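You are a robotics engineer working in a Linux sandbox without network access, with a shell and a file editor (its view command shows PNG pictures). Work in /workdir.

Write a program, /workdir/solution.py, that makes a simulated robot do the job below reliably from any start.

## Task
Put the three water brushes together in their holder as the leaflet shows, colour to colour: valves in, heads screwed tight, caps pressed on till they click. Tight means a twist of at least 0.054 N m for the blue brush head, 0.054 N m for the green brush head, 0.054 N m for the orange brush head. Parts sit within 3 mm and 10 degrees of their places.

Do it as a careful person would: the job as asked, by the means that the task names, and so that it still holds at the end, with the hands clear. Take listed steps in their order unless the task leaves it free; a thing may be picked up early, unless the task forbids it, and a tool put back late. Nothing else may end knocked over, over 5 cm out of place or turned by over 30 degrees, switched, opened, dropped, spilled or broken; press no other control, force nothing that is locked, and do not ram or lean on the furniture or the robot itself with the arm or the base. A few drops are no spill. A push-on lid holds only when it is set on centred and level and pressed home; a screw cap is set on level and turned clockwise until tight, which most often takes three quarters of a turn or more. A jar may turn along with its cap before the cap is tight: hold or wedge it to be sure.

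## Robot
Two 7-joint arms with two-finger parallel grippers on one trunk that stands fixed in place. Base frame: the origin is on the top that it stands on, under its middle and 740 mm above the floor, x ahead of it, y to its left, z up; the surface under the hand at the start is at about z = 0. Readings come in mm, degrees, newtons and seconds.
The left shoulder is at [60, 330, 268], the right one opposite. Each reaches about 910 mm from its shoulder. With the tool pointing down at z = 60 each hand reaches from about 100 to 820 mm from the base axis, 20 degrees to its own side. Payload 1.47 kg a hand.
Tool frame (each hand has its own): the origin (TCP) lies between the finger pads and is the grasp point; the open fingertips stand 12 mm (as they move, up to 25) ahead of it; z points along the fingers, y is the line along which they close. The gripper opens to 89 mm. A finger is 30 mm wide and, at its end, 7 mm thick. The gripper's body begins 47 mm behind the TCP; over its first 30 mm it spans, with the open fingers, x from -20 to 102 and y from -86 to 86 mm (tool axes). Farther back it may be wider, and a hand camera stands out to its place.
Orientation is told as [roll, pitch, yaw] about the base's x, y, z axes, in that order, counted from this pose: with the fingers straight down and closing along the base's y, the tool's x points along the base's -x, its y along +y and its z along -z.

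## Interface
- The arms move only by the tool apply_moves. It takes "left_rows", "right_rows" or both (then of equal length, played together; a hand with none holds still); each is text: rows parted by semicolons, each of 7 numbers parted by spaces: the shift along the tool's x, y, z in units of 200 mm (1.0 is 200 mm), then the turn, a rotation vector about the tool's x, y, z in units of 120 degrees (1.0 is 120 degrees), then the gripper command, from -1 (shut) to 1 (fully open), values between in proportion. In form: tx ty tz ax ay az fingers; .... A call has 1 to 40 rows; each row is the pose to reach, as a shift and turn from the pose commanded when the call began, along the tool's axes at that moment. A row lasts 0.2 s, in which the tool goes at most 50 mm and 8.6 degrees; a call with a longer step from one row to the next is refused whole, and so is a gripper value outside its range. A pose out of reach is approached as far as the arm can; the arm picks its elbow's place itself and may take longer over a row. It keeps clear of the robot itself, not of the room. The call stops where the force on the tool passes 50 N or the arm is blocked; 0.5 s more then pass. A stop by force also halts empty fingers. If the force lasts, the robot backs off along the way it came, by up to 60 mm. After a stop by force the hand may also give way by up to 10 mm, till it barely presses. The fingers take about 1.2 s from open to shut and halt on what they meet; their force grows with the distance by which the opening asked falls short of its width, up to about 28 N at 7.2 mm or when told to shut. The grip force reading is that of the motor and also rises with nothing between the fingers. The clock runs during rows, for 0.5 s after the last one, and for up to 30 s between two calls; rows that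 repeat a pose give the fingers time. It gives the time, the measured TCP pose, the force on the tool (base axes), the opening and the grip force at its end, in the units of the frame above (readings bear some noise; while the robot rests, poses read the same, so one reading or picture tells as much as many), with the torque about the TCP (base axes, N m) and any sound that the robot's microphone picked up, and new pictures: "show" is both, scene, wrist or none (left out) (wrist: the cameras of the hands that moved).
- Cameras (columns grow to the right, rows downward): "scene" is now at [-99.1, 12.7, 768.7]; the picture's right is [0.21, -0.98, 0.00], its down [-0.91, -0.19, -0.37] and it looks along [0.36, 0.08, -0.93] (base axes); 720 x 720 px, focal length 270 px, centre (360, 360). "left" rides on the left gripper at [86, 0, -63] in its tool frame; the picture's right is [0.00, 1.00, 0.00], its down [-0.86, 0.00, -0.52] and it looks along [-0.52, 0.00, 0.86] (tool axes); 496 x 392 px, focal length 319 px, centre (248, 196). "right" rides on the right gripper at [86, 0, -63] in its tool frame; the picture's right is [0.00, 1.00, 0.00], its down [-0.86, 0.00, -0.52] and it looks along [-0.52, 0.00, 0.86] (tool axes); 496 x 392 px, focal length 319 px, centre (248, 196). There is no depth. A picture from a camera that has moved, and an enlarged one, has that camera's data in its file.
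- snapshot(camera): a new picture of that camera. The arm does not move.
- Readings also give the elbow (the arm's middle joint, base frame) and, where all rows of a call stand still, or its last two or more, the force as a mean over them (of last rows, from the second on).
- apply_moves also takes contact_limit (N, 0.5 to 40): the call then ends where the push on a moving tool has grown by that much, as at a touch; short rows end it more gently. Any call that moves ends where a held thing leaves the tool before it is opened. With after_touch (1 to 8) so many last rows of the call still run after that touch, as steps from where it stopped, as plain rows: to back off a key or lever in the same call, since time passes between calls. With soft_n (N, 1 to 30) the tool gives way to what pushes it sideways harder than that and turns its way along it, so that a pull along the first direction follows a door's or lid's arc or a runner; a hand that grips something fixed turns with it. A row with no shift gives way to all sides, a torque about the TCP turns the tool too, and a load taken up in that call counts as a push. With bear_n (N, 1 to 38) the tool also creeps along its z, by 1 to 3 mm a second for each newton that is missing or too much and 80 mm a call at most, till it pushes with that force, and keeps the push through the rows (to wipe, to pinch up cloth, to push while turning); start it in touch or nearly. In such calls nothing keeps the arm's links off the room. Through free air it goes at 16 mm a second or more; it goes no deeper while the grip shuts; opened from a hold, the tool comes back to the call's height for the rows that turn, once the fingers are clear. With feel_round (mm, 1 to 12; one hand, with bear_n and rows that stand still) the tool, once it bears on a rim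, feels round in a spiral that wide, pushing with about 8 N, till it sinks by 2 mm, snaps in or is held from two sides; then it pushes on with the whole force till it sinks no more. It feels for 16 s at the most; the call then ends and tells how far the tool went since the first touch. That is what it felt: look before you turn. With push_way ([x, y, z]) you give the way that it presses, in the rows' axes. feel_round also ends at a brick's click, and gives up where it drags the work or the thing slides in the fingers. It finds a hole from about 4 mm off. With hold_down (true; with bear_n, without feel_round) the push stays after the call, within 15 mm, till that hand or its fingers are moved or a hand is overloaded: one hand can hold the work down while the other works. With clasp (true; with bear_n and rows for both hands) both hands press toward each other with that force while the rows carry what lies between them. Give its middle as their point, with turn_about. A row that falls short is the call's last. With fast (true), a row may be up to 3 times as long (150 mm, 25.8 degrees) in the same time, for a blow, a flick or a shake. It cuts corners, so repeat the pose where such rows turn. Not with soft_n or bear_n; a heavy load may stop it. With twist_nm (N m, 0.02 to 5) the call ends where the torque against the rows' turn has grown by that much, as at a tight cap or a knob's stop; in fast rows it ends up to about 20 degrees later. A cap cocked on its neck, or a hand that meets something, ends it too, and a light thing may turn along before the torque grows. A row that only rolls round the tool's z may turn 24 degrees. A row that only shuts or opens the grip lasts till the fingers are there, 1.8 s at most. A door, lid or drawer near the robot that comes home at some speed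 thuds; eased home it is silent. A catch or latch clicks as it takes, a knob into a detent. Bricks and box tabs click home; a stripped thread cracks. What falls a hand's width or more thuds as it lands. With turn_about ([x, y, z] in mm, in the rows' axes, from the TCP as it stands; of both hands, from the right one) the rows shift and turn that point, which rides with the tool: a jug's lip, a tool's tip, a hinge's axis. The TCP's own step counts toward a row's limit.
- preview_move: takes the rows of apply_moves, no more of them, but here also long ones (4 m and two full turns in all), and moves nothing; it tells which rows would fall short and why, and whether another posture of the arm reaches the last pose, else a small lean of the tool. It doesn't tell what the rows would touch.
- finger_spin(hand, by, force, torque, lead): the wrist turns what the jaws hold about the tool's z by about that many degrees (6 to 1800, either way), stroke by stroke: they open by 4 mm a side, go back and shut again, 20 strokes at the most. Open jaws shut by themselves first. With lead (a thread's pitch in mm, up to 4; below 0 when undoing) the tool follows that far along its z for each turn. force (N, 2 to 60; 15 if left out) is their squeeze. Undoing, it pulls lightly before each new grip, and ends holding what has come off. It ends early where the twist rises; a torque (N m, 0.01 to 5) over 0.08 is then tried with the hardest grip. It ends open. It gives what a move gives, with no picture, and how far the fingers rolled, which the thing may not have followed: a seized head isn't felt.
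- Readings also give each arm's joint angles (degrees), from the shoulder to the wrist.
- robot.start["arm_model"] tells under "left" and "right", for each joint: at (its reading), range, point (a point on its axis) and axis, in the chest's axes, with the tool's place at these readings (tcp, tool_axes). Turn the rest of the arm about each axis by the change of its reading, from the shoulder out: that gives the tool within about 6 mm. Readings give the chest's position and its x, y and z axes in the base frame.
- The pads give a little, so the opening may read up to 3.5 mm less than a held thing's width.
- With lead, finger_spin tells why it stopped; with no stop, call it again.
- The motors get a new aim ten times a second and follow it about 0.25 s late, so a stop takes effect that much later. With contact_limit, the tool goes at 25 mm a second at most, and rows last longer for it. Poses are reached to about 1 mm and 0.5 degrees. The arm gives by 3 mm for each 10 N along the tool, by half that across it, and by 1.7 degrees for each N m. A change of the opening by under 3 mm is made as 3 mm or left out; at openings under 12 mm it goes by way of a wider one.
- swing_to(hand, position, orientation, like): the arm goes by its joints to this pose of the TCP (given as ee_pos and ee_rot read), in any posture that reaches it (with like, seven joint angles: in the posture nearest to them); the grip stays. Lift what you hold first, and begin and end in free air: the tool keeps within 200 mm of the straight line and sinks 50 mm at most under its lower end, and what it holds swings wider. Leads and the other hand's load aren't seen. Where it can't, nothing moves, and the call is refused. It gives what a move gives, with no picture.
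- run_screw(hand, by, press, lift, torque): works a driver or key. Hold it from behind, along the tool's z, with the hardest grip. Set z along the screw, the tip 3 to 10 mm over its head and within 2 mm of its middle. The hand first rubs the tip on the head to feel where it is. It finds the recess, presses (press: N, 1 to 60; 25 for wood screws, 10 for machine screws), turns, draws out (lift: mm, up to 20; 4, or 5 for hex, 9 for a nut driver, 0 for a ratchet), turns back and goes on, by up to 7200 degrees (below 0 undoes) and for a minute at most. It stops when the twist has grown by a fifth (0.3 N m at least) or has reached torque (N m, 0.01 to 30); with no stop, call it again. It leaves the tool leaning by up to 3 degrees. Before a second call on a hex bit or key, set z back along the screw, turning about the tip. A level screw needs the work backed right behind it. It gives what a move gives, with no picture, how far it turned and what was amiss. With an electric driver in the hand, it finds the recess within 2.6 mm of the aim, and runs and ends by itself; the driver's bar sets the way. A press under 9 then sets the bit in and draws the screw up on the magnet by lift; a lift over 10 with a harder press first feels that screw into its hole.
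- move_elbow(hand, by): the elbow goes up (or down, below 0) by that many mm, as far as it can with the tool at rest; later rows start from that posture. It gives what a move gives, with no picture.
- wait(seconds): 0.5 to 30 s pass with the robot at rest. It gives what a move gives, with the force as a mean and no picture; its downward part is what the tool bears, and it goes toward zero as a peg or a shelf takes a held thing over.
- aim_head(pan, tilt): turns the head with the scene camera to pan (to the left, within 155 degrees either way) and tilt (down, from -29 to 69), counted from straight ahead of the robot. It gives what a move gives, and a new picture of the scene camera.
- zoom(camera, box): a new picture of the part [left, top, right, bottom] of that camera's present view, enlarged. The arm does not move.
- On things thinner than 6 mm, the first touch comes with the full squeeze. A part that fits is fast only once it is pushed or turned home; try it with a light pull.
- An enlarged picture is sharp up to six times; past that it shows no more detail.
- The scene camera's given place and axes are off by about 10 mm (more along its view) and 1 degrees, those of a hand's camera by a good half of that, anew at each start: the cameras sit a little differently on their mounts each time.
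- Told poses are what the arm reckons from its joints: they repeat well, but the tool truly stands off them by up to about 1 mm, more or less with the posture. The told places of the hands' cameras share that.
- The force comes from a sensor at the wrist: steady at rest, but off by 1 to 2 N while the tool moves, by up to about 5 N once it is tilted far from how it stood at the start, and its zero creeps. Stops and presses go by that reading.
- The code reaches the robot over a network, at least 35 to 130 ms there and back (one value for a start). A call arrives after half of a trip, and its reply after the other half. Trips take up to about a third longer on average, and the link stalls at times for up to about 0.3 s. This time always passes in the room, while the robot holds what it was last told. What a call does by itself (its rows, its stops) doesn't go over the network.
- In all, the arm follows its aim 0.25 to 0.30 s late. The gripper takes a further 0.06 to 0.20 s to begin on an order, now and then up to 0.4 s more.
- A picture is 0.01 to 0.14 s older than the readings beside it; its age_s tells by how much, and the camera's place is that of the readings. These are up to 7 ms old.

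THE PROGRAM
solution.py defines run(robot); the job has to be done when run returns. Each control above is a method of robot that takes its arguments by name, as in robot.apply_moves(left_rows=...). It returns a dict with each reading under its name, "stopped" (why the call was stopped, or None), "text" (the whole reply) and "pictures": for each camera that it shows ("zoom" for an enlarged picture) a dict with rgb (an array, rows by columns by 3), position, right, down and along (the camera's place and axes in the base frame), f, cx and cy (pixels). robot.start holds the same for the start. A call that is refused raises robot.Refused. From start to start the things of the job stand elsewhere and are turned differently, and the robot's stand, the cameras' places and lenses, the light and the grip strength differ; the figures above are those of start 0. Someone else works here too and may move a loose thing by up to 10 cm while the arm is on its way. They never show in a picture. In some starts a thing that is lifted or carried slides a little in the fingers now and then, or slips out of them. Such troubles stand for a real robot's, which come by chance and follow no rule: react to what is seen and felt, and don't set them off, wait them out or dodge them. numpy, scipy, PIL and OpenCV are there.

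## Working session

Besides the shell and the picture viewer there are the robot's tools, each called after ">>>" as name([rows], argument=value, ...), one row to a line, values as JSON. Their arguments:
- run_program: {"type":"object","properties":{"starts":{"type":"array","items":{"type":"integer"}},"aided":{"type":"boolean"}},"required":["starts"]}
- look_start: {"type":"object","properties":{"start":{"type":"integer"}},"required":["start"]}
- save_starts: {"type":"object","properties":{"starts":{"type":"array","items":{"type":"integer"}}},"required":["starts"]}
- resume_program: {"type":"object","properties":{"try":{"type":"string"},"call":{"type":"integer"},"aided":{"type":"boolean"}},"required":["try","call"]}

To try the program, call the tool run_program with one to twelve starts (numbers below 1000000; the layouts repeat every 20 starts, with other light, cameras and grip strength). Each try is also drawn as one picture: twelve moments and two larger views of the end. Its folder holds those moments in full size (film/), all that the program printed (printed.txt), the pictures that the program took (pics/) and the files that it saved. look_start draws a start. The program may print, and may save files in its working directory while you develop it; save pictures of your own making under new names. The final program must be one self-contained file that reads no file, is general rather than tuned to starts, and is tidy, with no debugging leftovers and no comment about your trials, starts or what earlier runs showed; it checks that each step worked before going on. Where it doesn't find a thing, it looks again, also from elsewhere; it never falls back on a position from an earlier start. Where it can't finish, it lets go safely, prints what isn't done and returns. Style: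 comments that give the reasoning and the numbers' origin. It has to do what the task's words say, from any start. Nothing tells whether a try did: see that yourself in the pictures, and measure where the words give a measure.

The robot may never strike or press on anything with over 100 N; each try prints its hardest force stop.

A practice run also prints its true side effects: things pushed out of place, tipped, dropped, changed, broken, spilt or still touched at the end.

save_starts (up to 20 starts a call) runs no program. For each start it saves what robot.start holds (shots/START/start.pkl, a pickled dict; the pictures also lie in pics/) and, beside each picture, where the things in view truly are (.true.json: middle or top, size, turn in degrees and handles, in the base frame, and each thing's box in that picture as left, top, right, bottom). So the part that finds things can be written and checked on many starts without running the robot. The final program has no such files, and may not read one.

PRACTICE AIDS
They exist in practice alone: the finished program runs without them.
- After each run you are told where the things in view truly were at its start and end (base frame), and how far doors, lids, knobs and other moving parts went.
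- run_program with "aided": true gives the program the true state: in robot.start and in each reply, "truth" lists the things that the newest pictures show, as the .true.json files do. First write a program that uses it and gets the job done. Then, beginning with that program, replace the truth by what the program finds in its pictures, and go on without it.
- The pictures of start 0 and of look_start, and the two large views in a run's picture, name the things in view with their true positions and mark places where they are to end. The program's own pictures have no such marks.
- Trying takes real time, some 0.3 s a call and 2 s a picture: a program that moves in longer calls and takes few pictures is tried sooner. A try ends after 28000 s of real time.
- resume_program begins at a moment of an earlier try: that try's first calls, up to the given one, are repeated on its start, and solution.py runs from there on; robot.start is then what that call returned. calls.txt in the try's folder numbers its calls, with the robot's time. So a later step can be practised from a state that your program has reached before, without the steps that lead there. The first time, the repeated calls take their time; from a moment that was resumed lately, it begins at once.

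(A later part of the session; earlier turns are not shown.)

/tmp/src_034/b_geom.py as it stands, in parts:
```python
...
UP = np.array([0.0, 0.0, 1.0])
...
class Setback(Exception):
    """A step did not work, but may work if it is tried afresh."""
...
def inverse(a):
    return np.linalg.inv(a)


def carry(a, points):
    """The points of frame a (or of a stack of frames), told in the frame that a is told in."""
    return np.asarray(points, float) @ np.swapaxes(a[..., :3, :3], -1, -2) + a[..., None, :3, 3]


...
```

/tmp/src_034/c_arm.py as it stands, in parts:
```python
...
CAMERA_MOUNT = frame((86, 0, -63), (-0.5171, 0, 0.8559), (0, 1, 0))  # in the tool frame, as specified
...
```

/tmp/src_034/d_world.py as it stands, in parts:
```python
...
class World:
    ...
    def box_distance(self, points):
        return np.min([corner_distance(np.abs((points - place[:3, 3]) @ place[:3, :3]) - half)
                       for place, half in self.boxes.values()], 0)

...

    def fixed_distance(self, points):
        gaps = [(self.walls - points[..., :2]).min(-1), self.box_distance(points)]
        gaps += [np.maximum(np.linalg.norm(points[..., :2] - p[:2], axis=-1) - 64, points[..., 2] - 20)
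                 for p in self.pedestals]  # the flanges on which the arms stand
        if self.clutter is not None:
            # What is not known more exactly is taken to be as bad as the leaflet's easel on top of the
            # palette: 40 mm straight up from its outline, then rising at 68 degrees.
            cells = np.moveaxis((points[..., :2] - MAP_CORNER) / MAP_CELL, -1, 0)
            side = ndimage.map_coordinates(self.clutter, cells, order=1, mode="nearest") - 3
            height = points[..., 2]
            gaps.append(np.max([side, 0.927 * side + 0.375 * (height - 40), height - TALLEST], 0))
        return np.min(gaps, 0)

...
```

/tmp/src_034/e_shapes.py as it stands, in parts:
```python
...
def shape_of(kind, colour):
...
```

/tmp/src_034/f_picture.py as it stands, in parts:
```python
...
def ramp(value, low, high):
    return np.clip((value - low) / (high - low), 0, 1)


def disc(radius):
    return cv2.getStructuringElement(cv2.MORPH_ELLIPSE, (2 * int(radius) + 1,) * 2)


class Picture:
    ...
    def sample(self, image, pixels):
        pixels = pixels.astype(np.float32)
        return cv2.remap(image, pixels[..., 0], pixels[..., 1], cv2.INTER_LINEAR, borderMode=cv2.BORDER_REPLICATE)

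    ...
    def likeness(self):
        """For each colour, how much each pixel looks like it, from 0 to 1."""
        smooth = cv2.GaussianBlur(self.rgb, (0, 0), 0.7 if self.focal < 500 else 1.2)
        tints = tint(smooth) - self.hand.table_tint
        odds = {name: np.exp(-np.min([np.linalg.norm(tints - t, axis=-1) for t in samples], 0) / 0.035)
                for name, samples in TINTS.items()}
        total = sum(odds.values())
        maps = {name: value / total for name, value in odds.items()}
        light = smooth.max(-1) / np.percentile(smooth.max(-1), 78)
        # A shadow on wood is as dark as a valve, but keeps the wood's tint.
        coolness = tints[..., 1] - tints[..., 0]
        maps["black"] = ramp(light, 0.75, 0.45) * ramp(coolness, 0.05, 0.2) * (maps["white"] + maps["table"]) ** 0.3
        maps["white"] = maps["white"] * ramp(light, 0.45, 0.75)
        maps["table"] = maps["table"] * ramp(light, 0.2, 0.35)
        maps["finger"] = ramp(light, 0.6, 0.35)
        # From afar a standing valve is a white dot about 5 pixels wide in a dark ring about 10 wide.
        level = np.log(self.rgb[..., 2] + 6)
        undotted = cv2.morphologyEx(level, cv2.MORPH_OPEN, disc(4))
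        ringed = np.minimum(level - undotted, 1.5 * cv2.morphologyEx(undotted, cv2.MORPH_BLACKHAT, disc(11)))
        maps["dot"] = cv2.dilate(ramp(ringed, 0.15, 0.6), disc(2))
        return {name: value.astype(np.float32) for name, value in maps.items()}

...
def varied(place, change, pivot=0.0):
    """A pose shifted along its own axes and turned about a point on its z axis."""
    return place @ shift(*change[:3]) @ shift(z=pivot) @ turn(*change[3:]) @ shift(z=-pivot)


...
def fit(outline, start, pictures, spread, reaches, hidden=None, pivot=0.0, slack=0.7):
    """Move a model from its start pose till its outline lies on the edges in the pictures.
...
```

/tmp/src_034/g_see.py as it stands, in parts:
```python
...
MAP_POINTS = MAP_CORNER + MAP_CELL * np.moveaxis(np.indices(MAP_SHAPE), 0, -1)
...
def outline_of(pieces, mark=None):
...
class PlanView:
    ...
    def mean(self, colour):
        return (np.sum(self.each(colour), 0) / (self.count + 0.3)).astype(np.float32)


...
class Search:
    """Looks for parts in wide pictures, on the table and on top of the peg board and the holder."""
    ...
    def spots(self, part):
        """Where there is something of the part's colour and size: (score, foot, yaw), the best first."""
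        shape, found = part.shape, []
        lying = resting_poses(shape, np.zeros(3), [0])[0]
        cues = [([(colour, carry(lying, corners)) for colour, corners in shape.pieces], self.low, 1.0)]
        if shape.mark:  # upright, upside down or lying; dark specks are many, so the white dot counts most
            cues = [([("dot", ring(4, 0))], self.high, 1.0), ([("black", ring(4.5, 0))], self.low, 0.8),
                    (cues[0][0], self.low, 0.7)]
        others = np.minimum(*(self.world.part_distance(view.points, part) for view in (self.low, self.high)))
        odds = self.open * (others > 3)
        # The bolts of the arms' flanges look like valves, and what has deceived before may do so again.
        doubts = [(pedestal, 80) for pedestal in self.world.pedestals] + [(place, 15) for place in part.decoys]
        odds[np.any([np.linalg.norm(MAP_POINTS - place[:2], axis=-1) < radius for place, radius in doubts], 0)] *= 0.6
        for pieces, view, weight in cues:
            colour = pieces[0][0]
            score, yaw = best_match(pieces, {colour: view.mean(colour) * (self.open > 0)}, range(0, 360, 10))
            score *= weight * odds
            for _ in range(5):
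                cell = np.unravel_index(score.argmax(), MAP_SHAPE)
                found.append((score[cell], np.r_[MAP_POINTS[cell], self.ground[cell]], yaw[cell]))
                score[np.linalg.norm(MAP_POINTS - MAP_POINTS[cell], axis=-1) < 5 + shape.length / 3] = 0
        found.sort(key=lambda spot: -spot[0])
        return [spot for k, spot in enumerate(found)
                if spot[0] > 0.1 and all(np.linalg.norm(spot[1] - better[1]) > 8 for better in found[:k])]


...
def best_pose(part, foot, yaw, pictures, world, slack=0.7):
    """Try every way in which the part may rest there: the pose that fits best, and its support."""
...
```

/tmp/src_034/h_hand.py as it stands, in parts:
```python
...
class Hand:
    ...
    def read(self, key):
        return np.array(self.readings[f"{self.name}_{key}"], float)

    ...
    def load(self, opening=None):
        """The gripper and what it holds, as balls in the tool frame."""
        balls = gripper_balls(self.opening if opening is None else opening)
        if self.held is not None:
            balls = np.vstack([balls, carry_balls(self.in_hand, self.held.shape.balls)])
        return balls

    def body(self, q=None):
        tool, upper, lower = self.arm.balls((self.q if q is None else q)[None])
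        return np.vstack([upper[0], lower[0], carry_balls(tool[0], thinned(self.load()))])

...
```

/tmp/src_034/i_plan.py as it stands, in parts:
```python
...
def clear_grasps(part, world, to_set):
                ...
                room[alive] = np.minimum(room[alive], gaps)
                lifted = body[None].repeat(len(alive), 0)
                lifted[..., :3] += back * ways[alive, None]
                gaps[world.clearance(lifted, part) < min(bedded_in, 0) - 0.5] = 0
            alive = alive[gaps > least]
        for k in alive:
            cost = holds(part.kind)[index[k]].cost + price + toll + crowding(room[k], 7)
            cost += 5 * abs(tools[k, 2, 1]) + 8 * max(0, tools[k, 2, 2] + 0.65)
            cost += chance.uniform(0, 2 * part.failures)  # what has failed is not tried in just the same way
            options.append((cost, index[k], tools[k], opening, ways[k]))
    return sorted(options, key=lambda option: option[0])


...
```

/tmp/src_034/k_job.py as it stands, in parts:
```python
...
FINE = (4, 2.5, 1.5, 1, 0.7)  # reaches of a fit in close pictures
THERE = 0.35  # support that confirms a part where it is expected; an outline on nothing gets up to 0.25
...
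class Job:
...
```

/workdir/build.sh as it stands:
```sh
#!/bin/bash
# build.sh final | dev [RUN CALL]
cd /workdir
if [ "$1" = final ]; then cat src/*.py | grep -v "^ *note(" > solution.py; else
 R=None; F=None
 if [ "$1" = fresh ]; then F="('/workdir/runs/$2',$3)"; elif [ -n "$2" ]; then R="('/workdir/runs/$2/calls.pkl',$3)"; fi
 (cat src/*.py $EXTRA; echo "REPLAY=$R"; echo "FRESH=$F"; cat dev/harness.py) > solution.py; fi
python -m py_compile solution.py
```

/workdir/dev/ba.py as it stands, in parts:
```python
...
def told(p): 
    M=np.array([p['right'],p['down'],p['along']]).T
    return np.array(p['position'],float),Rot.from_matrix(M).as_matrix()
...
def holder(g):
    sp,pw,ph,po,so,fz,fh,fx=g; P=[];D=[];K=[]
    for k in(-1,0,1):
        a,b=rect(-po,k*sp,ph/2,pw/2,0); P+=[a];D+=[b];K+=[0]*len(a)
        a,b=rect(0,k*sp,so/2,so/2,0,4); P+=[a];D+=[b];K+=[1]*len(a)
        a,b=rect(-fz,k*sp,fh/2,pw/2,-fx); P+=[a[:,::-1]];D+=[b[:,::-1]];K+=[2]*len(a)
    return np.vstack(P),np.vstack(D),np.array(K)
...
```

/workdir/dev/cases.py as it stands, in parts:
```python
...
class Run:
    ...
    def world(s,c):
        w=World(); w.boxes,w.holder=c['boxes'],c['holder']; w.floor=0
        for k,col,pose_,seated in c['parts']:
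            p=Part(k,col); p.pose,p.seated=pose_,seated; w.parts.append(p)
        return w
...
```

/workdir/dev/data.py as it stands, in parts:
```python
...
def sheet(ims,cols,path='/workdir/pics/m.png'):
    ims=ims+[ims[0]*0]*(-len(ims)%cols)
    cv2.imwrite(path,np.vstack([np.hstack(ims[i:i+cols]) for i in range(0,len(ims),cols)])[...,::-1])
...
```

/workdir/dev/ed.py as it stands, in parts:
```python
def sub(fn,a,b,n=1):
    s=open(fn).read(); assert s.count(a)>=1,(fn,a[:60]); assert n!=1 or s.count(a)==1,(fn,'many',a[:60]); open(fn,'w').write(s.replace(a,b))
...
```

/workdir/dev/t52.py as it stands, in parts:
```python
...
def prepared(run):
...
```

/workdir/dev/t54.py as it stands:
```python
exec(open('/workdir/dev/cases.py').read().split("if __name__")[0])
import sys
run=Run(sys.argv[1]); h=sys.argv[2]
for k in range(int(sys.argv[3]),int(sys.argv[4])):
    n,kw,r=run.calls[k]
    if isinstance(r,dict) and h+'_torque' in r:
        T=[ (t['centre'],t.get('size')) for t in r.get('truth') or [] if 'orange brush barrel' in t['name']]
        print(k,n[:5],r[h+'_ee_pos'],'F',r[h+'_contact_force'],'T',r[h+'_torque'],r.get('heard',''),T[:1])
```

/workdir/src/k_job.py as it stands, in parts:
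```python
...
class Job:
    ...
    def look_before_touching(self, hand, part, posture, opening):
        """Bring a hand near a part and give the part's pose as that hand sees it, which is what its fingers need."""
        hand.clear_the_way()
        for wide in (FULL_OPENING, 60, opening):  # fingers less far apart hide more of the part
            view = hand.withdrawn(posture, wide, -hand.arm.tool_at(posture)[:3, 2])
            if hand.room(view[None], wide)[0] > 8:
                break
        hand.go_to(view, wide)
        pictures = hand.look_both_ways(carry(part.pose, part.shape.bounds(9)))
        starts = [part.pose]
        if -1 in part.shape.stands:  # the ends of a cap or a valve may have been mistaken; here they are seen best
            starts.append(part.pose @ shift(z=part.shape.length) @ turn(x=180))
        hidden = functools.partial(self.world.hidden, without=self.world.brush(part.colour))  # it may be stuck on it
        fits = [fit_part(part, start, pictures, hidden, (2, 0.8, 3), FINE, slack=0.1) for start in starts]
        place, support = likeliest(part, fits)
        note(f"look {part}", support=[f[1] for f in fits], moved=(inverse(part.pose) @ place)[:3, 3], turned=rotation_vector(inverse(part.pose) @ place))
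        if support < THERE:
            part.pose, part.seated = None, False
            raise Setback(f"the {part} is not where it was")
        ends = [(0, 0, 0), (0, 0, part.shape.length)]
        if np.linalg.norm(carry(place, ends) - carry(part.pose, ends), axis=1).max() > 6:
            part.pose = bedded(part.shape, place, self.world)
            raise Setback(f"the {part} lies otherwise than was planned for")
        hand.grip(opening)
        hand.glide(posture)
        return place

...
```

```bash
cd /workdir; export OMP_NUM_THREADS=1; grep -n "orange barrel" runs/035_start8674/log.txt | cut -c1-150; c=$(grep -B3 "look orange barrel" runs/035_start8674/log.txt | grep "  #" | head -3 | tail -1 | awk '{print substr($1,2)}'); python dev/t54.py 035_start8674 right $c $((c+10)) | cut -c1-150; python - <<'E'
exec(open('/workdir/dev/cases.py').read().split("if __name__")[0])
run=Run('035_start8674')
import json
# the un-aided try's own in-hand pictures, with this start's calibration
cs=[c for c in run.cases if c['what']=='in hand orange barrel']; c=cs[0]; w=run.world(c)
st=[x for x in run.cases if x['what']=='stack orange barrel' and x['call']<=c['call']]
def pic(name,d):
    j=json.load(open(f'/workdir/runs/034_start8674/pics/{name}.json')); j['rgb']=cv2.imread(f'/workdir/runs/034_start8674/pics/{name}.png')[...,::-1]
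    return Picture(j,types.SimpleNamespace(camera_place=lambda t:t,name=d['hand'],camera_error=d['err'],table_tint=d['tint'],opening=0,screens=lambda own=0:d['screens'],other=types.SimpleNamespace(screens=lambda:([],np.zeros((0,4))))))
dr=c['fits'][-1]['pics'][0]; dl=[x['fits'][-1]['pics'][0] for x in st if x['fits'][-1]['pics'][0]['hand']=='left'][0]
f=c['fits'][-1]; inhand=inverse(dr['told']@inverse(CAMERA_MOUNT))@f['start']
for a,b in(('229_zoom','230_zoom'),('232_zoom','233_zoom')):
    P=[pic(a,dr),pic(b,dl)]; start=P[0].told@inverse(CAMERA_MOUNT)@inhand; sh=shape_of('barrel','orange')
    print([round(fit(outline_of(sh.pieces),start,P[:n],sp,FINE[1:],w.hidden,f['pivot'],0.02)[1],2) for n,sp in((1,(0.02,.5,1,1,.05,.5)),(2,(2,.5,2,1,2,.5)))],
      [(l,round(fit(outline_of(sh.pieces),varied(start,(0,0,0,0,l,0),f['pivot']),P,(3,.5,3,1,8,.5),(6,)+FINE,w.hidden,f['pivot'],0.02)[1],2)) for l in range(-60,61,15)])
E
```

```text
184:* look orange barrel support=[0.7] moved=[0.73, 0.17, 0.64] turned=[0.19, -0.82, -0.69]
208:* stack orange barrel by=right support=0.98 moved=[0.95, 0.49, 0.0] turned=[0.01, 0.02, 0.13]
213:* stack orange barrel by=right support=0.95 moved=[0.0, 0.07, 0.07] turned=[0.01, -0.0, -0.03]
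215:* stack orange barrel by=left support=0.31 moved=[1.16, -2.14, 0.74] turned=[-0.0, 0.01, -0.02]
216:* in hand orange barrel n=1 support=0.36 moved=[-0.0, -1.67, -0.05] turned=[-1.18, 0.0, -0.05]
219:* stack orange barrel by=right support=0.92 moved=[-0.05, -0.02, -0.04] turned=[-0.01, -0.0, 0.02]
221:* stack orange barrel by=left support=0.31 moved=[1.41, -2.01, 0.98] turned=[-0.0, 0.01, -0.06]
222:* in hand orange barrel n=1 support=0.4 moved=[0.0, -0.38, -1.22] turned=[-0.53, -0.0, 0.01]
225:* peck orange barrel offset=[0.0, 0.0] height=22.97 heard=
228:* peck orange barrel offset=[1.0, 0.0] height=23.57 heard=
232:* peck orange barrel offset=[-1.0, 0.0] height=23.37 heard=
236:* peck orange barrel offset=[0.5, 0.87] height=23.07 heard=
240:* peck orange barrel offset=[-0.5, -0.87] height=23.27 heard=
243:* peck orange barrel offset=[-0.5, 0.87] height=22.97 heard=
246:* peck orange barrel offset=[0.5, -0.87] height=23.17 heard=
250:* peck orange barrel offset=[1.5, 0.86] height=23.17 heard=
253:* peck orange barrel offset=[-1.5, -0.87] height=22.77 heard=
257:* peck orange barrel offset=[0.0, 1.73] height=22.67 heard=
260:* peck orange barrel offset=[-0.0, -1.73] height=22.87 heard=
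263:* peck orange barrel offset=[-1.5, 0.86] height=22.97 heard=
267:* peck orange barrel offset=[1.5, -0.87] height=22.67 heard=
271:* peck orange barrel offset=[2.0, 0.0] height=22.57 heard=
274:* peck orange barrel offset=[-2.0, 0.0] height=22.67 heard=
277:* peck orange barrel offset=[1.0, 1.73] height=22.57 heard=
280:* peck orange barrel offset=[-1.0, -1.73] height=22.27 heard=
283:* peck orange barrel offset=[-1.0, 1.73] height=21.97 heard=
287:* peck orange barrel offset=[1.0, -1.73] height=22.47 heard=
290:* stack orange barrel by=right support=0.95 moved=[-0.07, 0.05, 0.19] turned=[0.01, 0.01, 0.0]
292:* stack orange barrel by=left support=0.29 moved=[1.26, -2.09, 0.69] turned=[-0.0, 0.01, -0.06]
293:* in hand orange barrel n=2 support=0.26 moved=[-2.14, 0.18, -2.21] turned=[0.22, 0.56, -0.01]
294:Setback: the orange barrel is not seen well in the fingers
296:* aside orange barrel at=[380.0, -26.75, 7.5] axis=[-0.0, -1.0, 0.0]
317:* inspect orange barrel support=0.75
326:* look orange barrel support=[0.58] moved=[1.92, 2.14, 0.21] turned=[0.58, -2.05, -1.52]
346:* stack orange barrel by=left support=0.96 moved=[0.57, -0.02, 0.38] turned=[-0.04, 0.02, 0.1]
353:* stack orange barrel by=left support=0.79 moved=[-0.24, 0.15, 0.2] turned=[-0.02, 0.0, -0.07]
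355:* stack orange barrel by=right support=0.3 moved=[0.49, 0.2, 0.19] turned=[0.01, 0.01, 0.2]
356:* in hand orange barrel n=1 support=0.56 moved=[-0.0, -0.06, 1.43] turned=[0.15, 0.0, -0.03]
359:* stack orange barrel by=left support=0.78 moved=[0.05, -0.13, -0.26] turned=[-0.04, -0.01, 0.03]
361:* stack orange barrel by=right support=0.27 moved=[0.1, 0.26, 0.35] turned=[0.0, 0.01, 0.05]
362:* in hand orange barrel n=1 support=0.56 moved=[-0.0, -0.27, 0.02] turned=[-0.18, 0.0, -0.03]
365:* peck orange barrel offset=[0.0, 0.0] height=32.98 heard=
368:* peck orange barrel offset=[1.0, 0.0] height=0.98 heard=
380:* seated orange barrel height=-2.67 support=0.64 off=[-0.03, -0.07] tilt=0.27
381:Done: orange barrel
166 apply [209.8, 294.2, 97.3] F [1.5, 0.4, -0.4] T [0.02, 0.17, 0.08]  [([175.0, 299.0, 8.0], [15.0, 15.0, 97.0])]
167 apply [209.8, 294.1, 97.4] F [1.5, 0.3, -0.4] T [0.03, 0.17, 0.07]  [([175.0, 299.0, 8.0], [15.0, 15.0, 97.0])]
168 apply [196.2, 295.1, 83.9] F [1.5, -0.2, -1.0] T [0.09, 0.22, 0.03]  [([175.0, 299.0, 8.0], [15.0, 15.0, 97.0])]
169 apply [196.9, 296.4, 55.7] F [1.5, 0.0, -1.0] T [0.07, 0.23, 0.05]  [([175.0, 299.0, 8.0], [15.0, 15.0, 97.0])]
170 apply [197.2, 296.4, 35.0] F [1.3, 0.7, -0.7] T [0.0, 0.18, 0.12]  [([175.0, 299.0, 8.0], [15.0, 15.0, 97.0])]
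171 apply [197.3, 296.6, 28.3] F [1.3, 0.1, -0.8] T [0.06, 0.2, 0.06]  [([175.0, 299.0, 8.0], [15.0, 15.0, 97.0])]
172 apply [197.3, 296.7, 28.3] F [1.3, 0.1, -0.8] T [0.06, 0.2, 0.05]  [([175.0, 299.0, 8.0], [15.0, 15.0, 97.0])]
173 apply [197.9, 296.1, 82.8] F [1.8, -0.4, -3.8] T [0.02, 0.01, 0.06]  [([177.0, 298.0, 54.0], [15.0, 15.0, 97.0])]
174 apply [197.6, 295.7, 102.7] F [1.0, -0.3, -1.5] T [0.1, 0.21, 0.02]  [([178.0, 298.0, 73.0], [15.0, 15.0, 97.0])]
175 swing [217.3, 289.1, 161.8] F [1.3, -0.3, -1.0] T [0.09, 0.2, 0.04]  [([198.0, 291.0, 132.0], [15.0, 15.0, 97.0])]
[np.float64(0.35), np.float64(0.21)] [(-60, np.float64(0.2)), (-45, np.float64(0.21)), (-30, np.float64(0.1)), (-15, np.float64(0.11)), (0, np.float64(0.18)), (15, np.float64(0.23)), (30, np.float64(0.63)), (45, np.float64(0.62)), (60, np.float64(0.36))]
[np.float64(0.33), np.float64(0.24)] [(-60, np.float64(0.27)), (-45, np.float64(0.3)), (-30, np.float64(0.27)), (-15, np.float64(0.24)), (0, np.float64(0.25)), (15, np.float64(0.27)), (30, np.float64(0.49)), (45, np.float64(0.52)), (60, np.float64(0.39))]
```

```bash
cd /workdir; export OMP_NUM_THREADS=1; cat dev/ed.py; python - <<'E'
exec(open('dev/ed.py').read())
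sub(J,"""        if support < THERE:
            raise Setback(f"the {part} is not seen well in the fingers")
""","""        # The sides of a part that has swung in that plane still fit, for up to 0.4; a head shows little in any case.
        if support < (THERE if part.kind == "head" else 0.44):
            raise Setback(f"the {part} is not seen well in the fingers")
""")
sub('src/d_world.py',"""    def fixed_distance(self, points):
        gaps = [(self.walls - points[..., :2]).min(-1), self.box_distance(points)]
        gaps += [np.maximum(np.linalg.norm(points[..., :2] - p[:2], axis=-1) - 64, points[..., 2] - 20)
                 for p in self.pedestals]  # the flanges on which the arms stand
""","""    def beside_flanges(self, points):
        \"\"\"How far points lie, seen from above, outside the flanges on which the arms stand.\"\"\"
        return np.min([np.linalg.norm(points[..., :2] - p[:2], axis=-1) for p in self.pedestals], 0) - 64

    def fixed_distance(self, points):
        gaps = [(self.walls - points[..., :2]).min(-1), self.box_distance(points),
                np.maximum(self.beside_flanges(points), points[..., 2] - 20)]
""")
sub('src/i_plan.py',"""            cost += chance.uniform(0, 2 * part.failures)  # what has failed is not tried in just the same way
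""","""            # A part that rises close by an arm's flange gets turned in the fingers, so it is drawn off aslant.
            cost += 6 * (world.beside_flanges(body[:, :3] + 20 * ways[k]).min() < 17)
            cost += chance.uniform(0, 2 * part.failures)  # what has failed is not tried in just the same way
""")
sub('src/f_picture.py',"""        # From afar a standing valve""","""        # A pale orange part on wood stands out only as a lighter strip, up to about 20 pixels wide.
        lighter = cv2.morphologyEx(np.log(smooth[..., 0] + 6), cv2.MORPH_TOPHAT, disc(12))
        maps["light orange"] = maps["pale orange"] * ramp(lighter, 0.1, 0.3)
        # From afar a standing valve""")
sub('src/g_see.py',"""        if shape.mark:  # upright""","""        if shape.pieces[0][0] == "pale orange":
            cues.append(([("light orange", corners) for _, corners in cues[0][0]], self.low, 1.0))
        if shape.mark:  # upright""")
E
grep -n "pedestals" src/*.py dev/cases.py; cat dev/t52.py
```

```text
def sub(fn,a,b,n=1):
    s=open(fn).read(); assert s.count(a)>=1,(fn,a[:60]); assert n!=1 or s.count(a)==1,(fn,'many',a[:60]); open(fn,'w').write(s.replace(a,b))
def between(fn,a,b,new):
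    s=open(fn).read(); i=s.index(a); j=s.index(b,i) if b else len(s); open(fn,'w').write(s[:i]+new+s[j:])
A,B,C,D,E,F,G,H,I,S,J=['/workdir/src/'+n+'.py' for n in 'a_head b_geom c_arm d_world e_shapes f_picture g_see h_hand i_plan j_scout k_job'.split()]
src/d_world.py:25:        self.pedestals, self.parts, self.holder, self.arm_gap = [], [], None, ARM_GAP
src/d_world.py:44:        return np.min([np.linalg.norm(points[..., :2] - p[:2], axis=-1) for p in self.pedestals], 0) - 64
src/g_see.py:111:    for pedestal in world.pedestals:
src/g_see.py:157:        doubts = [(pedestal, 80) for pedestal in self.world.pedestals] + [(place, 15) for place in part.decoys]
src/k_job.py:26:        self.world.pedestals = [hand.arm.shoulder for hand in self.hands]
# ranking of the search's spots for the pale orange parts in a run's first pictures
exec(open('/workdir/dev/t49.py').read().split("if __name__")[0])
def prepared(run):
    path=f'/tmp/prep_{run}.pkl'
    world,H,pics,truth=first_pictures(run); world.parts=[Part(k,c) for k in KINDS for c in COLOURS]
    if os.path.exists(path):
        cal,holder,board=pickle.load(open(path,'rb'))
        for h in H: H[h].camera_error,H[h].table_tint=cal[h]
        add_holder(world,holder)
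    else:
        Scout(world,list(H.values())).set_up(pics); board=find_fixture(BOARD,BOARD_HALF[2],pics,world,range(0,180,6))
        pickle.dump(({h:(H[h].camera_error,H[h].table_tint) for h in H},world.holder,board),open(path,'wb'))
    add_board(world,board,pics); map_table(world,pics)
    return world,H,pics,truth
if __name__=='__main__':
  for run in sys.argv[1:]:
    world,H,pics,truth=prepared(run); S=Search(pics,world)
    for part in (world.parts[0],world.parts[9]):
        t=np.array(truth[f'orange brush {part.kind}']['centre']); out=[]
        for score,foot,yaw in S.spots(part):
            place,sup=best_pose(part,foot,yaw,pics,world); mid=carry(place,[part.shape.length/2*UP])[0]
            out.append(f"{'*' if np.linalg.norm(mid-t)<8 else ''}{foot.round().astype(int).tolist()} {score:.2f}/{sup:.2f}".replace(', ',','))
        print(run[-8:],part.kind,' '.join(out),flush=True)
    t=np.array(truth['orange brush cap']['centre']); ims=[]
    for p in pics:
        u=p.project(t[None])[0]
        if p.inside(u):
            c=lambda im: cv2.resize(cv2.getRectSubPix(im,(70,70),tuple(map(float,u))),None,fx=3,fy=3,interpolation=cv2.INTER_CUBIC)
            ims.append(np.vstack([c(p.rgb),np.dstack([c(p.likeness['pale orange'])*255]*3)]))
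    cv2.imwrite('/workdir/pics/m.png',np.hstack(ims)[...,::-1])
```

```bash
cd /workdir; export OMP_NUM_THREADS=1; cat > dev/t57.py <<'E'
exec(open('/workdir/dev/t52.py').read().split("if __name__=='__main__':\n  for")[0])
for run in sys.argv[1:]:
    world,H,pics,truth=prepared(run); S=Search(pics,world); line=run[-8:]
    for part in (world.parts[0],world.parts[9]):
        t=np.array(truth[f'orange brush {part.kind}']['centre']); out=[]
        for score,foot,yaw in S.spots(part):
            place,sup=best_pose(part,foot,yaw,pics,world); mid=carry(place,[part.shape.length/2*UP])[0]
            out.append((sup+score/2,np.linalg.norm(mid-t)<10,score,sup))
            if sup>0.7 and score>0.55: break
        out.sort(reverse=True)
        line+=f' | {part.kind} '+' '.join(f"{'*' if o[1] else ''}{o[2]:.2f}/{o[3]:.2f}" for o in out[:3])
    print(line,flush=True)
E
timeout 560 python dev/t57.py $(cd runs; ls -d 033_* 028_*)
```

```text
_start41 | barrel *0.81/0.92 | cap *0.77/0.87
_start42 | barrel *0.69/0.97 | cap *0.68/0.88
_start55 | barrel *0.71/0.90 | cap 0.66/0.69 0.57/0.72 0.63/0.68
_start56 | barrel *0.75/0.94 | cap *0.68/0.83
_start57 | barrel *0.73/0.88 | cap *0.75/0.93
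_start59 | barrel *0.79/0.95 | cap *0.72/0.90
_start60 | barrel *0.77/0.80 | cap *0.61/0.86 0.65/0.58 0.64/0.53
_start70 | barrel *0.73/0.84 | cap *0.83/0.94
start211 | barrel *0.80/0.98 | cap *0.75/0.93
start232 | barrel *0.78/0.94 | cap *0.64/0.84 0.65/0.65 0.66/0.60
start253 | barrel *0.80/0.89 | cap 0.69/0.69 *0.71/0.62 0.64/0.63
start274 | barrel *0.75/0.81 | cap *0.72/0.68 0.60/0.60 0.56/0.61
start295 | barrel *0.72/0.87 | cap 0.66/0.72 *0.67/0.67
start316 | barrel *0.78/0.97 | cap *0.67/0.77
start337 | barrel *0.73/0.88 | cap *0.76/0.95
start358 | barrel *0.68/0.92 | cap 0.57/0.63 0.65/0.57 0.60/0.59
start379 | barrel *0.79/0.94 | cap *0.77/0.98
start400 | barrel *0.77/0.80 | cap *0.59/0.77 0.67/0.55 0.64/0.51
start423 | barrel *0.75/0.84 | cap *0.53/0.77 0.60/0.64 0.52/0.65
start447 | barrel *0.85/0.76 | cap *0.79/0.93
```

```bash
cd /workdir; export OMP_NUM_THREADS=1; cat > dev/t58.py <<'E'
exec(open('/workdir/dev/t52.py').read().split("if __name__=='__main__':\n  for")[0])
ims=[]
for run in sys.argv[1:]:
    world,H,pics,truth=prepared(run); S=Search(pics,world); part=world.parts[9]; t=np.array(truth['orange brush cap']['centre'])
    print(run,t,[(f.round().astype(int).tolist(),round(float(s),2)) for s,f,y in S.spots(part)][:8])
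    c=lambda m: np.dstack([m[60:360,60:400]*255]*3)
    rgb=np.sum([p.sample(p.rgb,px)*sh[...,None] for p,px,sh in S.low.views],0)/(S.low.count[...,None]+1e-3)
    ims+=[rgb[60:360,60:400],c(S.low.mean('pale orange')),c(S.low.mean('light orange'))]
sheet([cv2.resize(i.clip(0,255).astype(np.uint8),None,fx=1.4,fy=1.4) for i in ims],3)
E
python dev/t58.py 028_start55 033_start358 033_start253
```

```text
028_start55 [ 113. -104.   10.] [([248, 342, 0], 0.66), ([118, -102, 0], 0.65), ([296, 320, 0], 0.63), ([282, 326, 0], 0.57), ([366, 216, 40], 0.55), ([314, -16, 14], 0.53), ([370, 64, 40], 0.47)]
033_start358 [ 238. -118.   10.] [([462, 222, 0], 0.65), ([442, 214, 0], 0.6), ([422, 206, 0], 0.57), ([450, 218, 0], 0.57), ([242, -118, 0], 0.57), ([400, -4, 14], 0.54), ([368, 216, 40], 0.53), ([380, 74, 40], 0.48)]
033_start253 [207. 157.  10.] [([210, 158, 0], 0.71), ([388, 290, 0], 0.69), ([436, 280, 0], 0.64), ([370, 216, 40], 0.59), ([424, 282, 0], 0.59), ([408, 286, 0], 0.58), ([380, 74, 40], 0.53), ([382, 200, 40], 0.47)]
```

View /workdir/pics/m.png

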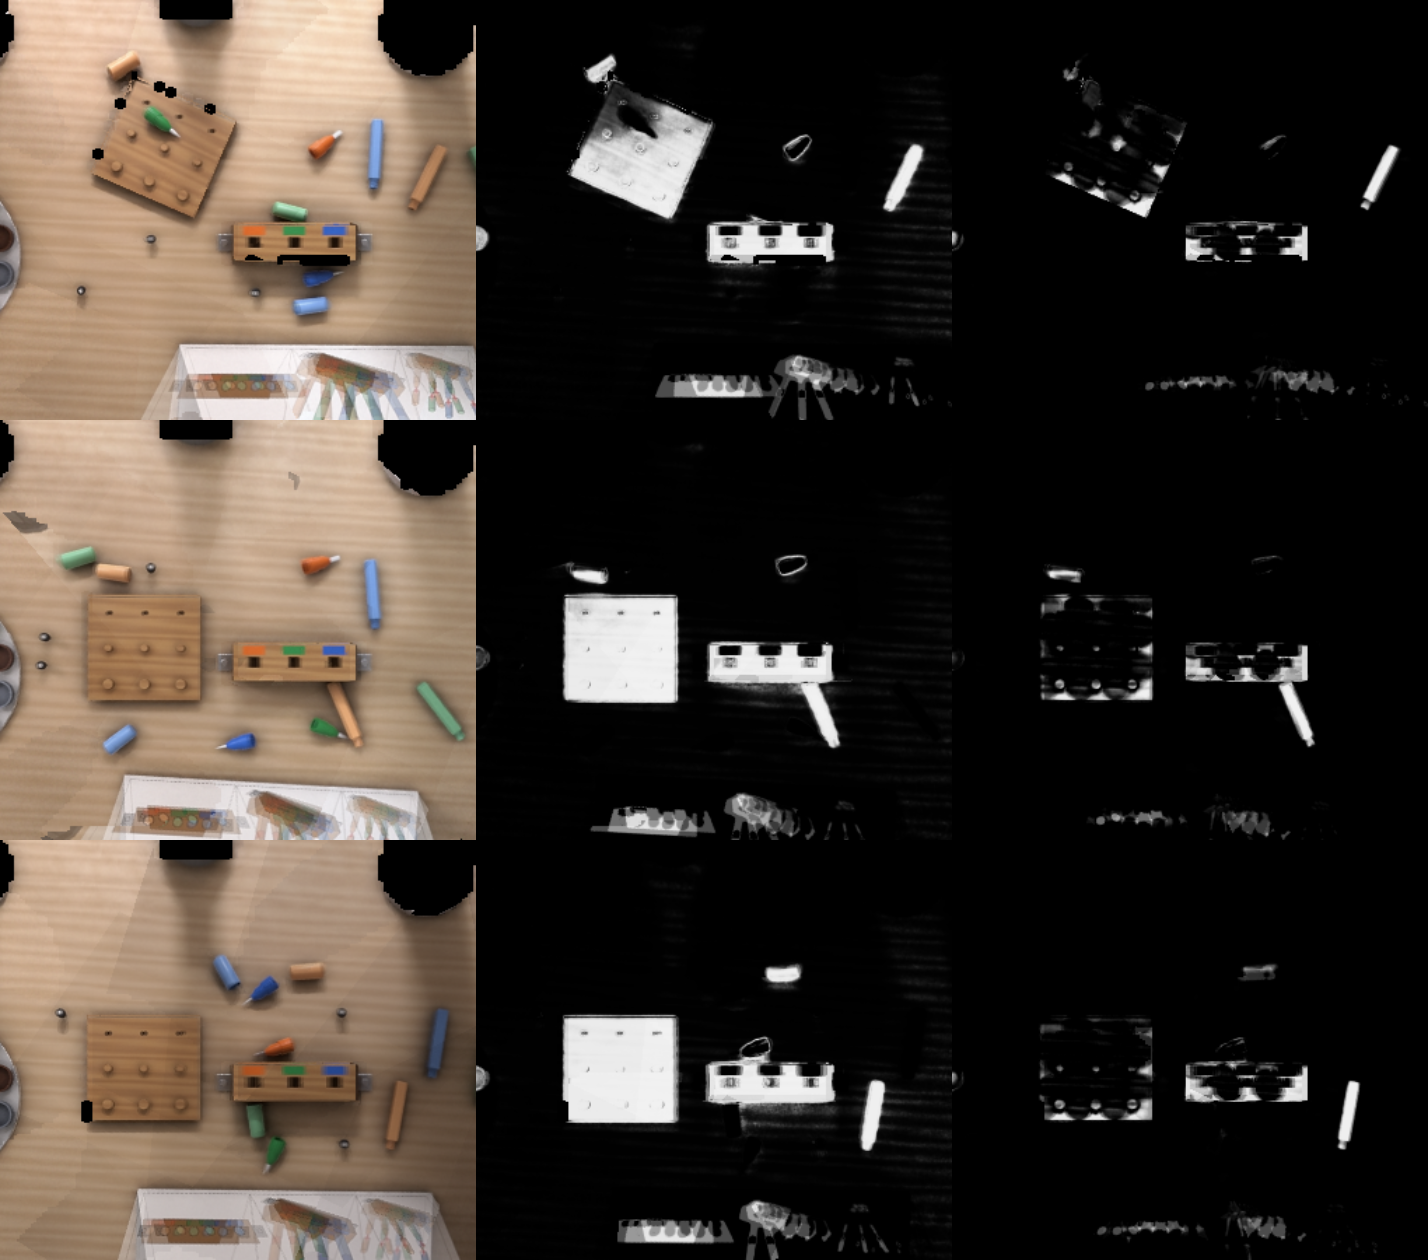

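```bash
cd /workdir; export OMP_NUM_THREADS=1; cat > dev/t59.py <<'E'
exec(open('/workdir/dev/t52.py').read().split("if __name__=='__main__':\n  for")[0])
for run in sys.argv[1:]:
    world,H,pics,truth=prepared(run); S=Search(pics,world)
    V=S.low; L=[]
    for p,px,sh in V.views:
        sm=cv2.GaussianBlur(p.rgb,(0,0),0.7).max(-1); L.append(p.sample(sm/np.percentile(sm,78),px)*sh)
    L=np.sum(L,0)/(V.count+1e-3)
    wood=[cv2.erode(((S.ground>a)&(S.ground<b)).astype(np.uint8),disc(2))>0 for a,b in((5,20),(30,50))]
    o=V.mean('pale orange')>0.6; tab=V.mean('table')>0.6
    def at(n):
        t=np.array(truth[n]['centre'][:2]); d=np.linalg.norm(MAP_POINTS-t,axis=-1); return L[d<6].mean(), np.median(L[(d<50)&tab])
    hd=np.linalg.norm(MAP_POINTS-world.holder[:2,3],axis=-1)
    print(run[-8:],'board',np.percentile(L[wood[0]&o],[50,95]),'holder',np.percentile(L[wood[1]&o],[50,95]),'table by holder %.2f'%np.median(L[(hd<120)&tab]),'barrel',np.round(at('orange brush barrel'),2),'cap',np.round(at('orange brush cap'),2))
E
timeout 560 python dev/t59.py $(cd runs; ls -d 033_*)
```

```text
start211 board [0.73 0.83] holder [0.8  0.86] table by holder 0.80 barrel [0.82 0.63] cap [1.08 0.8 ]
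start232 board [0.82 0.91] holder [0.8  0.87] table by holder 0.85 barrel [0.9 0.7] cap [1.04 0.87]
start253 board [0.8  0.89] holder [0.8  0.88] table by holder 0.80 barrel [0.94 0.67] cap [0.96 1.  ]
start274 board [0.8  0.88] holder [0.84 0.9 ] table by holder 0.85 barrel [1.05 0.79] cap [0.91 0.99]
start295 board [0.81 0.91] holder [0.82 0.88] table by holder 0.84 barrel [0.95 0.7 ] cap [0.92 1.06]
start316 board [0.69 0.8 ] holder [0.76 0.83] table by holder 0.79 barrel [0.77 0.43] cap [0.81 0.52]
start337 board [0.81 0.89] holder [0.8  0.87] table by holder 0.75 barrel [0.97 0.72] cap [0.91 0.78]
start358 board [0.83 0.9 ] holder [0.83 0.9 ] table by holder 0.83 barrel [1.12 0.67] cap [1.07 0.86]
start379 board [0.79 0.87] holder [0.79 0.86] table by holder 0.82 barrel [0.95 0.62] cap [1.   0.72]
start400 board [0.78 0.85] holder [0.77 0.84] table by holder 0.77 barrel [1.01 0.81] cap [0.93 0.95]
start423 board [0.79 0.86] holder [0.81 0.87] table by holder 0.83 barrel [1.06 0.8 ] cap [1.05 0.87]
start447 board [0.79 0.87] holder [0.8  0.87] table by holder 0.82 barrel [1.03 0.78] cap [1.01 0.76]
```

```bash
cd /workdir; export OMP_NUM_THREADS=1; python - <<'E'
exec(open('dev/ed.py').read())
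sub(F,"""        # A pale orange part on wood stands out only as a lighter strip, up to about 20 pixels wide.
        lighter = cv2.morphologyEx(np.log(smooth[..., 0] + 6), cv2.MORPH_TOPHAT, disc(12))
        maps["light orange"] = maps["pale orange"] * ramp(lighter, 0.1, 0.3)
""","""        # On wood, which is at about 0.8, a pale orange part stands out only by being a quarter lighter.
        maps["light orange"] = maps["pale orange"] * ramp(light, 0.87, 1.02)
""")
E
python dev/t58.py 028_start55 033_start358 033_start253; cat > dev/x_lift.py <<'E'

_mount_x=Job.mount
class _Enough(Exception): pass
def _m(s,p):
    if s.finished or p.failures>1: raise _Enough()
    return _mount_x(s,p)
Job.mount=_m
Job.awkward_parts=lambda s: []
E
EXTRA=dev/x_lift.py ./build.sh dev
```

```text
028_start55 [ 113. -104.   10.] [([248, 342, 0], 0.66), ([118, -102, 0], 0.65), ([296, 320, 0], 0.63), ([276, 328, 0], 0.57), ([366, 216, 40], 0.55), ([240, -76, 14], 0.16), ([110, -104, 0], 0.15), ([230, -96, 14], 0.13)]
033_start358 [ 238. -118.   10.] [([462, 222, 0], 0.65), ([442, 214, 0], 0.6), ([242, -118, 0], 0.57), ([422, 206, 0], 0.55), ([400, -4, 14], 0.54), ([430, 208, 0], 0.35), ([456, 238, 0], 0.16)]
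033_start253 [207. 157.  10.] [([210, 158, 0], 0.71), ([388, 290, 0], 0.69), ([436, 280, 0], 0.64), ([408, 286, 0], 0.58), ([370, 216, 40], 0.52), ([424, 282, 0], 0.24), ([444, 282, 0], 0.14)]
```

View /workdir/pics/m.png

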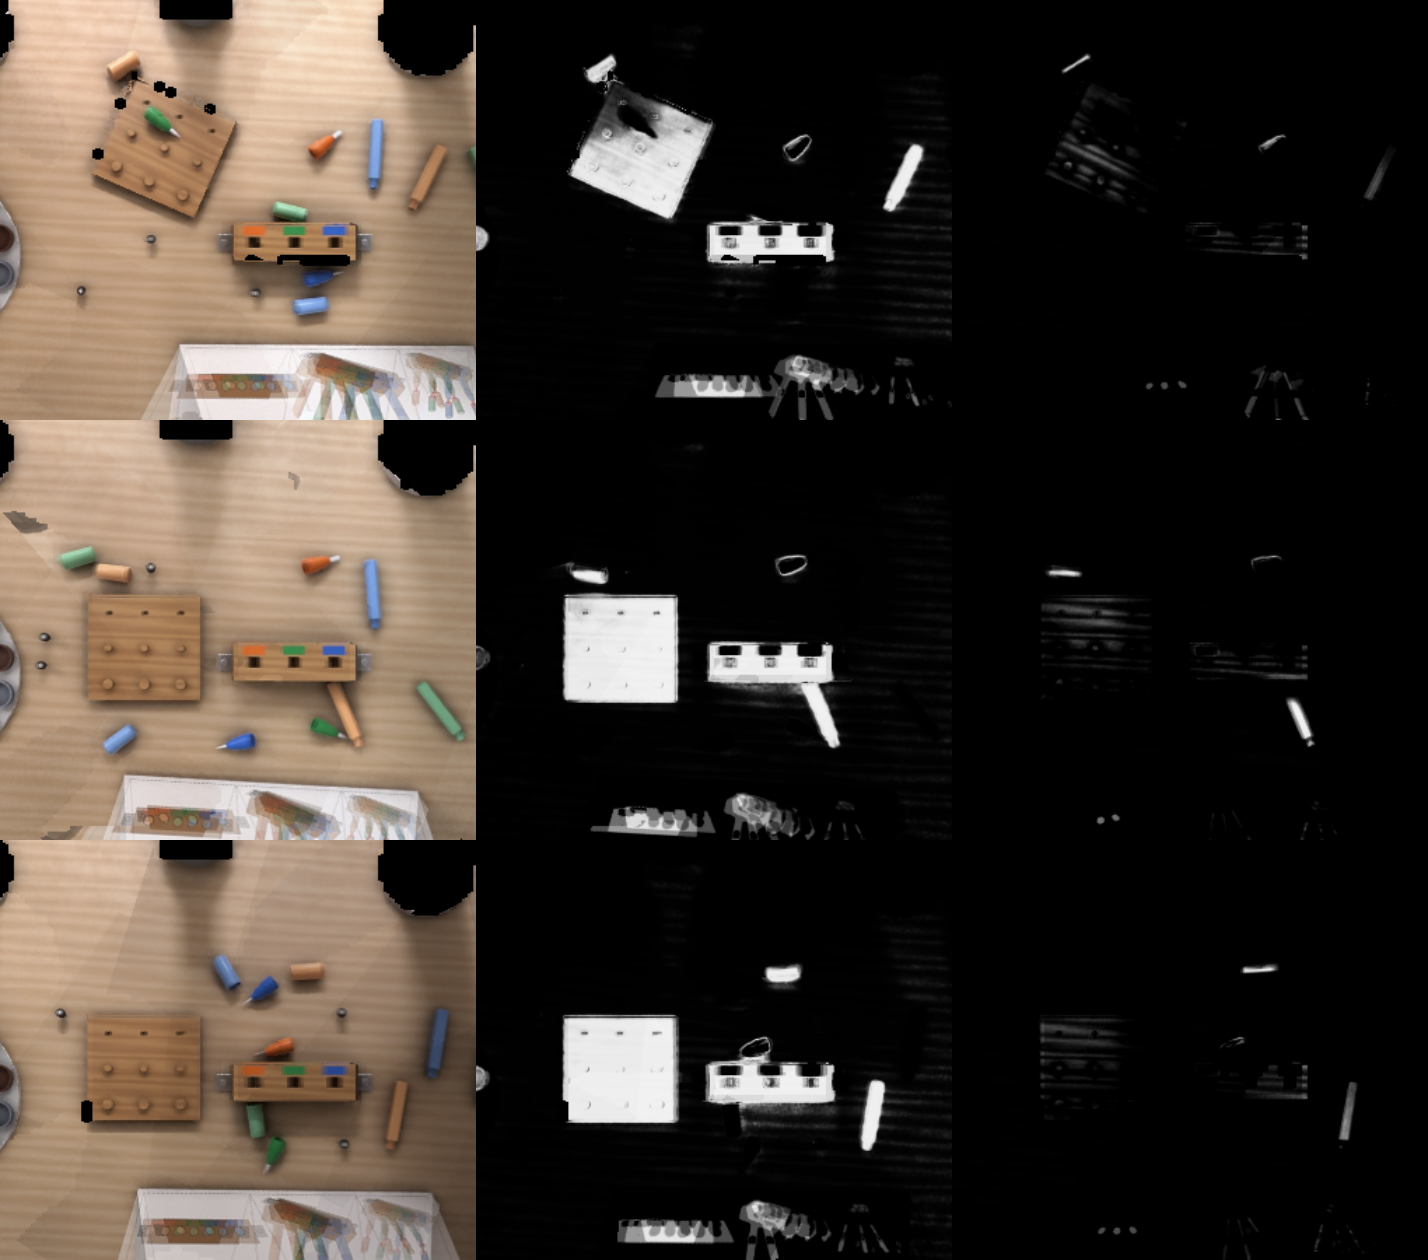

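>>> run_program(starts=[8674,274], aided=true)

```text
start 8674: the program ran to its end; ended at 345 s after 156 calls; force stops 0; side effects: none; picture: runs/036_start8674/film.png
truly, at the start (base frame, mm): blue brush barrel middle [190.0, 350.0, 8.0], turned -103.0 degrees; flow valve middle [86.0, 154.0, 9.0], turned -57.0 degrees; green brush barrel middle [295.0, 419.0, 8.0], turned -86.0 degrees; flow valve middle [319.0, 58.0, 9.0], turned -140.0 degrees; orange brush barrel middle [175.0, 299.0, 8.0], turned -97.0 degrees; flow valve middle [319.0, 158.0, 9.0], turned 15.0 degrees; blue brush head middle [112.0, -177.0, 8.0], turned -131.0 degrees; blue brush cap middle [397.0, 24.0, 10.0], turned 22.0 degrees; green brush head middle [147.0, 150.0, 8.0], turned -177.0 degrees; green brush cap middle [151.0, 41.0, 10.0], turned 85.0 degrees; orange brush head middle [201.0, -215.0, 8.0], turned -109.0 degrees; orange brush cap middle [158.0, 198.0, 10.0], turned 15.0 degrees; water brush leaflet middle [531.0, 189.0, 133.0], turned -90.0 degrees; peg board middle [245.0, -75.0, 11.0], turned -90.0 degrees
truly, at the end (base frame, mm): blue brush barrel middle [190.0, 350.0, 8.0], turned -103.0 degrees; flow valve middle [86.0, 154.0, 9.0], turned -57.0 degrees; green brush barrel middle [295.0, 419.0, 8.0], turned -86.0 degrees; flow valve middle [319.0, 58.0, 9.0], turned -140.0 degrees; orange brush barrel middle [265.0, 82.0, 56.0], turned 0.0 degrees; flow valve middle [319.0, 158.0, 9.0], turned 15.0 degrees; blue brush head middle [112.0, -177.0, 8.0], turned -131.0 degrees; blue brush cap middle [397.0, 24.0, 10.0], turned 22.0 degrees; green brush head middle [147.0, 150.0, 8.0], turned -177.0 degrees; green brush cap middle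 [151.0, 41.0, 10.0], turned 85.0 degrees; orange brush head middle [201.0, -215.0, 8.0], turned -109.0 degrees; orange brush cap middle [158.0, 198.0, 10.0], turned 15.0 degrees
Traceback (most recent call last):
<run_path>._Enough
cpu 139 MB 396

start 274: the program ran to its end; ended at 298 s after 151 calls; force stops 0; side effects: none; picture: runs/036_start274/film.png
truly, at the start (base frame, mm): blue brush barrel middle [190.0, 350.0, 8.0], turned -103.0 degrees; flow valve middle [86.0, 154.0, 9.0], turned -57.0 degrees; green brush barrel middle [295.0, 419.0, 8.0], turned -86.0 degrees; flow valve middle [319.0, 58.0, 9.0], turned -140.0 degrees; orange brush barrel middle [175.0, 299.0, 8.0], turned -97.0 degrees; flow valve middle [319.0, 158.0, 9.0], turned 15.0 degrees; blue brush head middle [112.0, -177.0, 8.0], turned -131.0 degrees; blue brush cap middle [397.0, 24.0, 10.0], turned 22.0 degrees; green brush head middle [147.0, 150.0, 8.0], turned -177.0 degrees; green brush cap middle [151.0, 41.0, 10.0], turned 85.0 degrees; orange brush head middle [201.0, -215.0, 8.0], turned -109.0 degrees; orange brush cap middle [158.0, 198.0, 10.0], turned 15.0 degrees; water brush leaflet middle [531.0, 189.0, 133.0], turned -90.0 degrees; peg board middle [245.0, -75.0, 11.0], turned -90.0 degrees
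truly, at the end (base frame, mm): blue brush barrel middle [190.0, 350.0, 8.0], turned -103.0 degrees; flow valve middle [86.0, 154.0, 9.0], turned -57.0 degrees; green brush barrel middle [295.0, 419.0, 8.0], turned -86.0 degrees; flow valve middle [319.0, 58.0, 9.0], turned -140.0 degrees; orange brush barrel middle [265.0, 82.0, 56.0], turned 0.0 degrees; flow valve middle [319.0, 158.0, 9.0], turned 15.0 degrees; blue brush head middle [112.0, -177.0, 8.0], turned -131.0 degrees; blue brush cap middle [397.0, 24.0, 10.0], turned 22.0 degrees; green brush head middle [147.0, 150.0, 8.0], turned -177.0 degrees; green brush cap middle [151.0, 41.0, 10.0], turned 85.0 degrees; orange brush head middle [201.0, -215.0, 8.0], turned -109.0 degrees; orange brush cap middle [158.0, 198.0, 10.0], turned 15.0 degrees
Traceback (most recent call last):
<run_path>._Enough
cpu 100 MB 396
```

```bash
cd /workdir; export OMP_NUM_THREADS=1; grep -h "in hand\|peck" runs/036_*/log.txt | cut -c1-120; cat > dev/x_two.py <<'E'

_mount_x=Job.mount
class _Enough(Exception): pass
_persist=Job.persist
def _p(s,part,step,tries):
    if s.finished or part.failures>3: raise _Enough()
    return _persist(s,part,step,tries)
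Job.persist=_p
E
EXTRA=dev/x_two.py ./build.sh fresh 034_start8674 0
```

```text
* in hand orange barrel n=1 support=0.7 moved=[-0.0, -0.21, 1.14] turned=[-0.2, 0.0, -0.01]
* in hand orange barrel n=1 support=0.8 moved=[-0.0, 0.05, 0.0] turned=[0.16, 0.0, -0.02]
* peck orange barrel offset=[0.0, 0.0] height=0.32 heard=
* in hand orange barrel n=1 support=0.5 moved=[-0.0, -0.37, 0.94] turned=[-0.52, 0.0, -0.01]
* in hand orange barrel n=1 support=0.61 moved=[-0.0, 0.03, 0.01] turned=[-0.2, 0.0, 0.0]
* peck orange barrel offset=[0.0, 0.0] height=31.57 heard=
* peck orange barrel offset=[1.0, 0.0] height=0.17 heard=
```

>>> save_starts(starts=[8674])

```text
shots/8674: start.pkl, pics/000_scene.true.json, pics/000_right.true.json, pics/000_left.true.json
```

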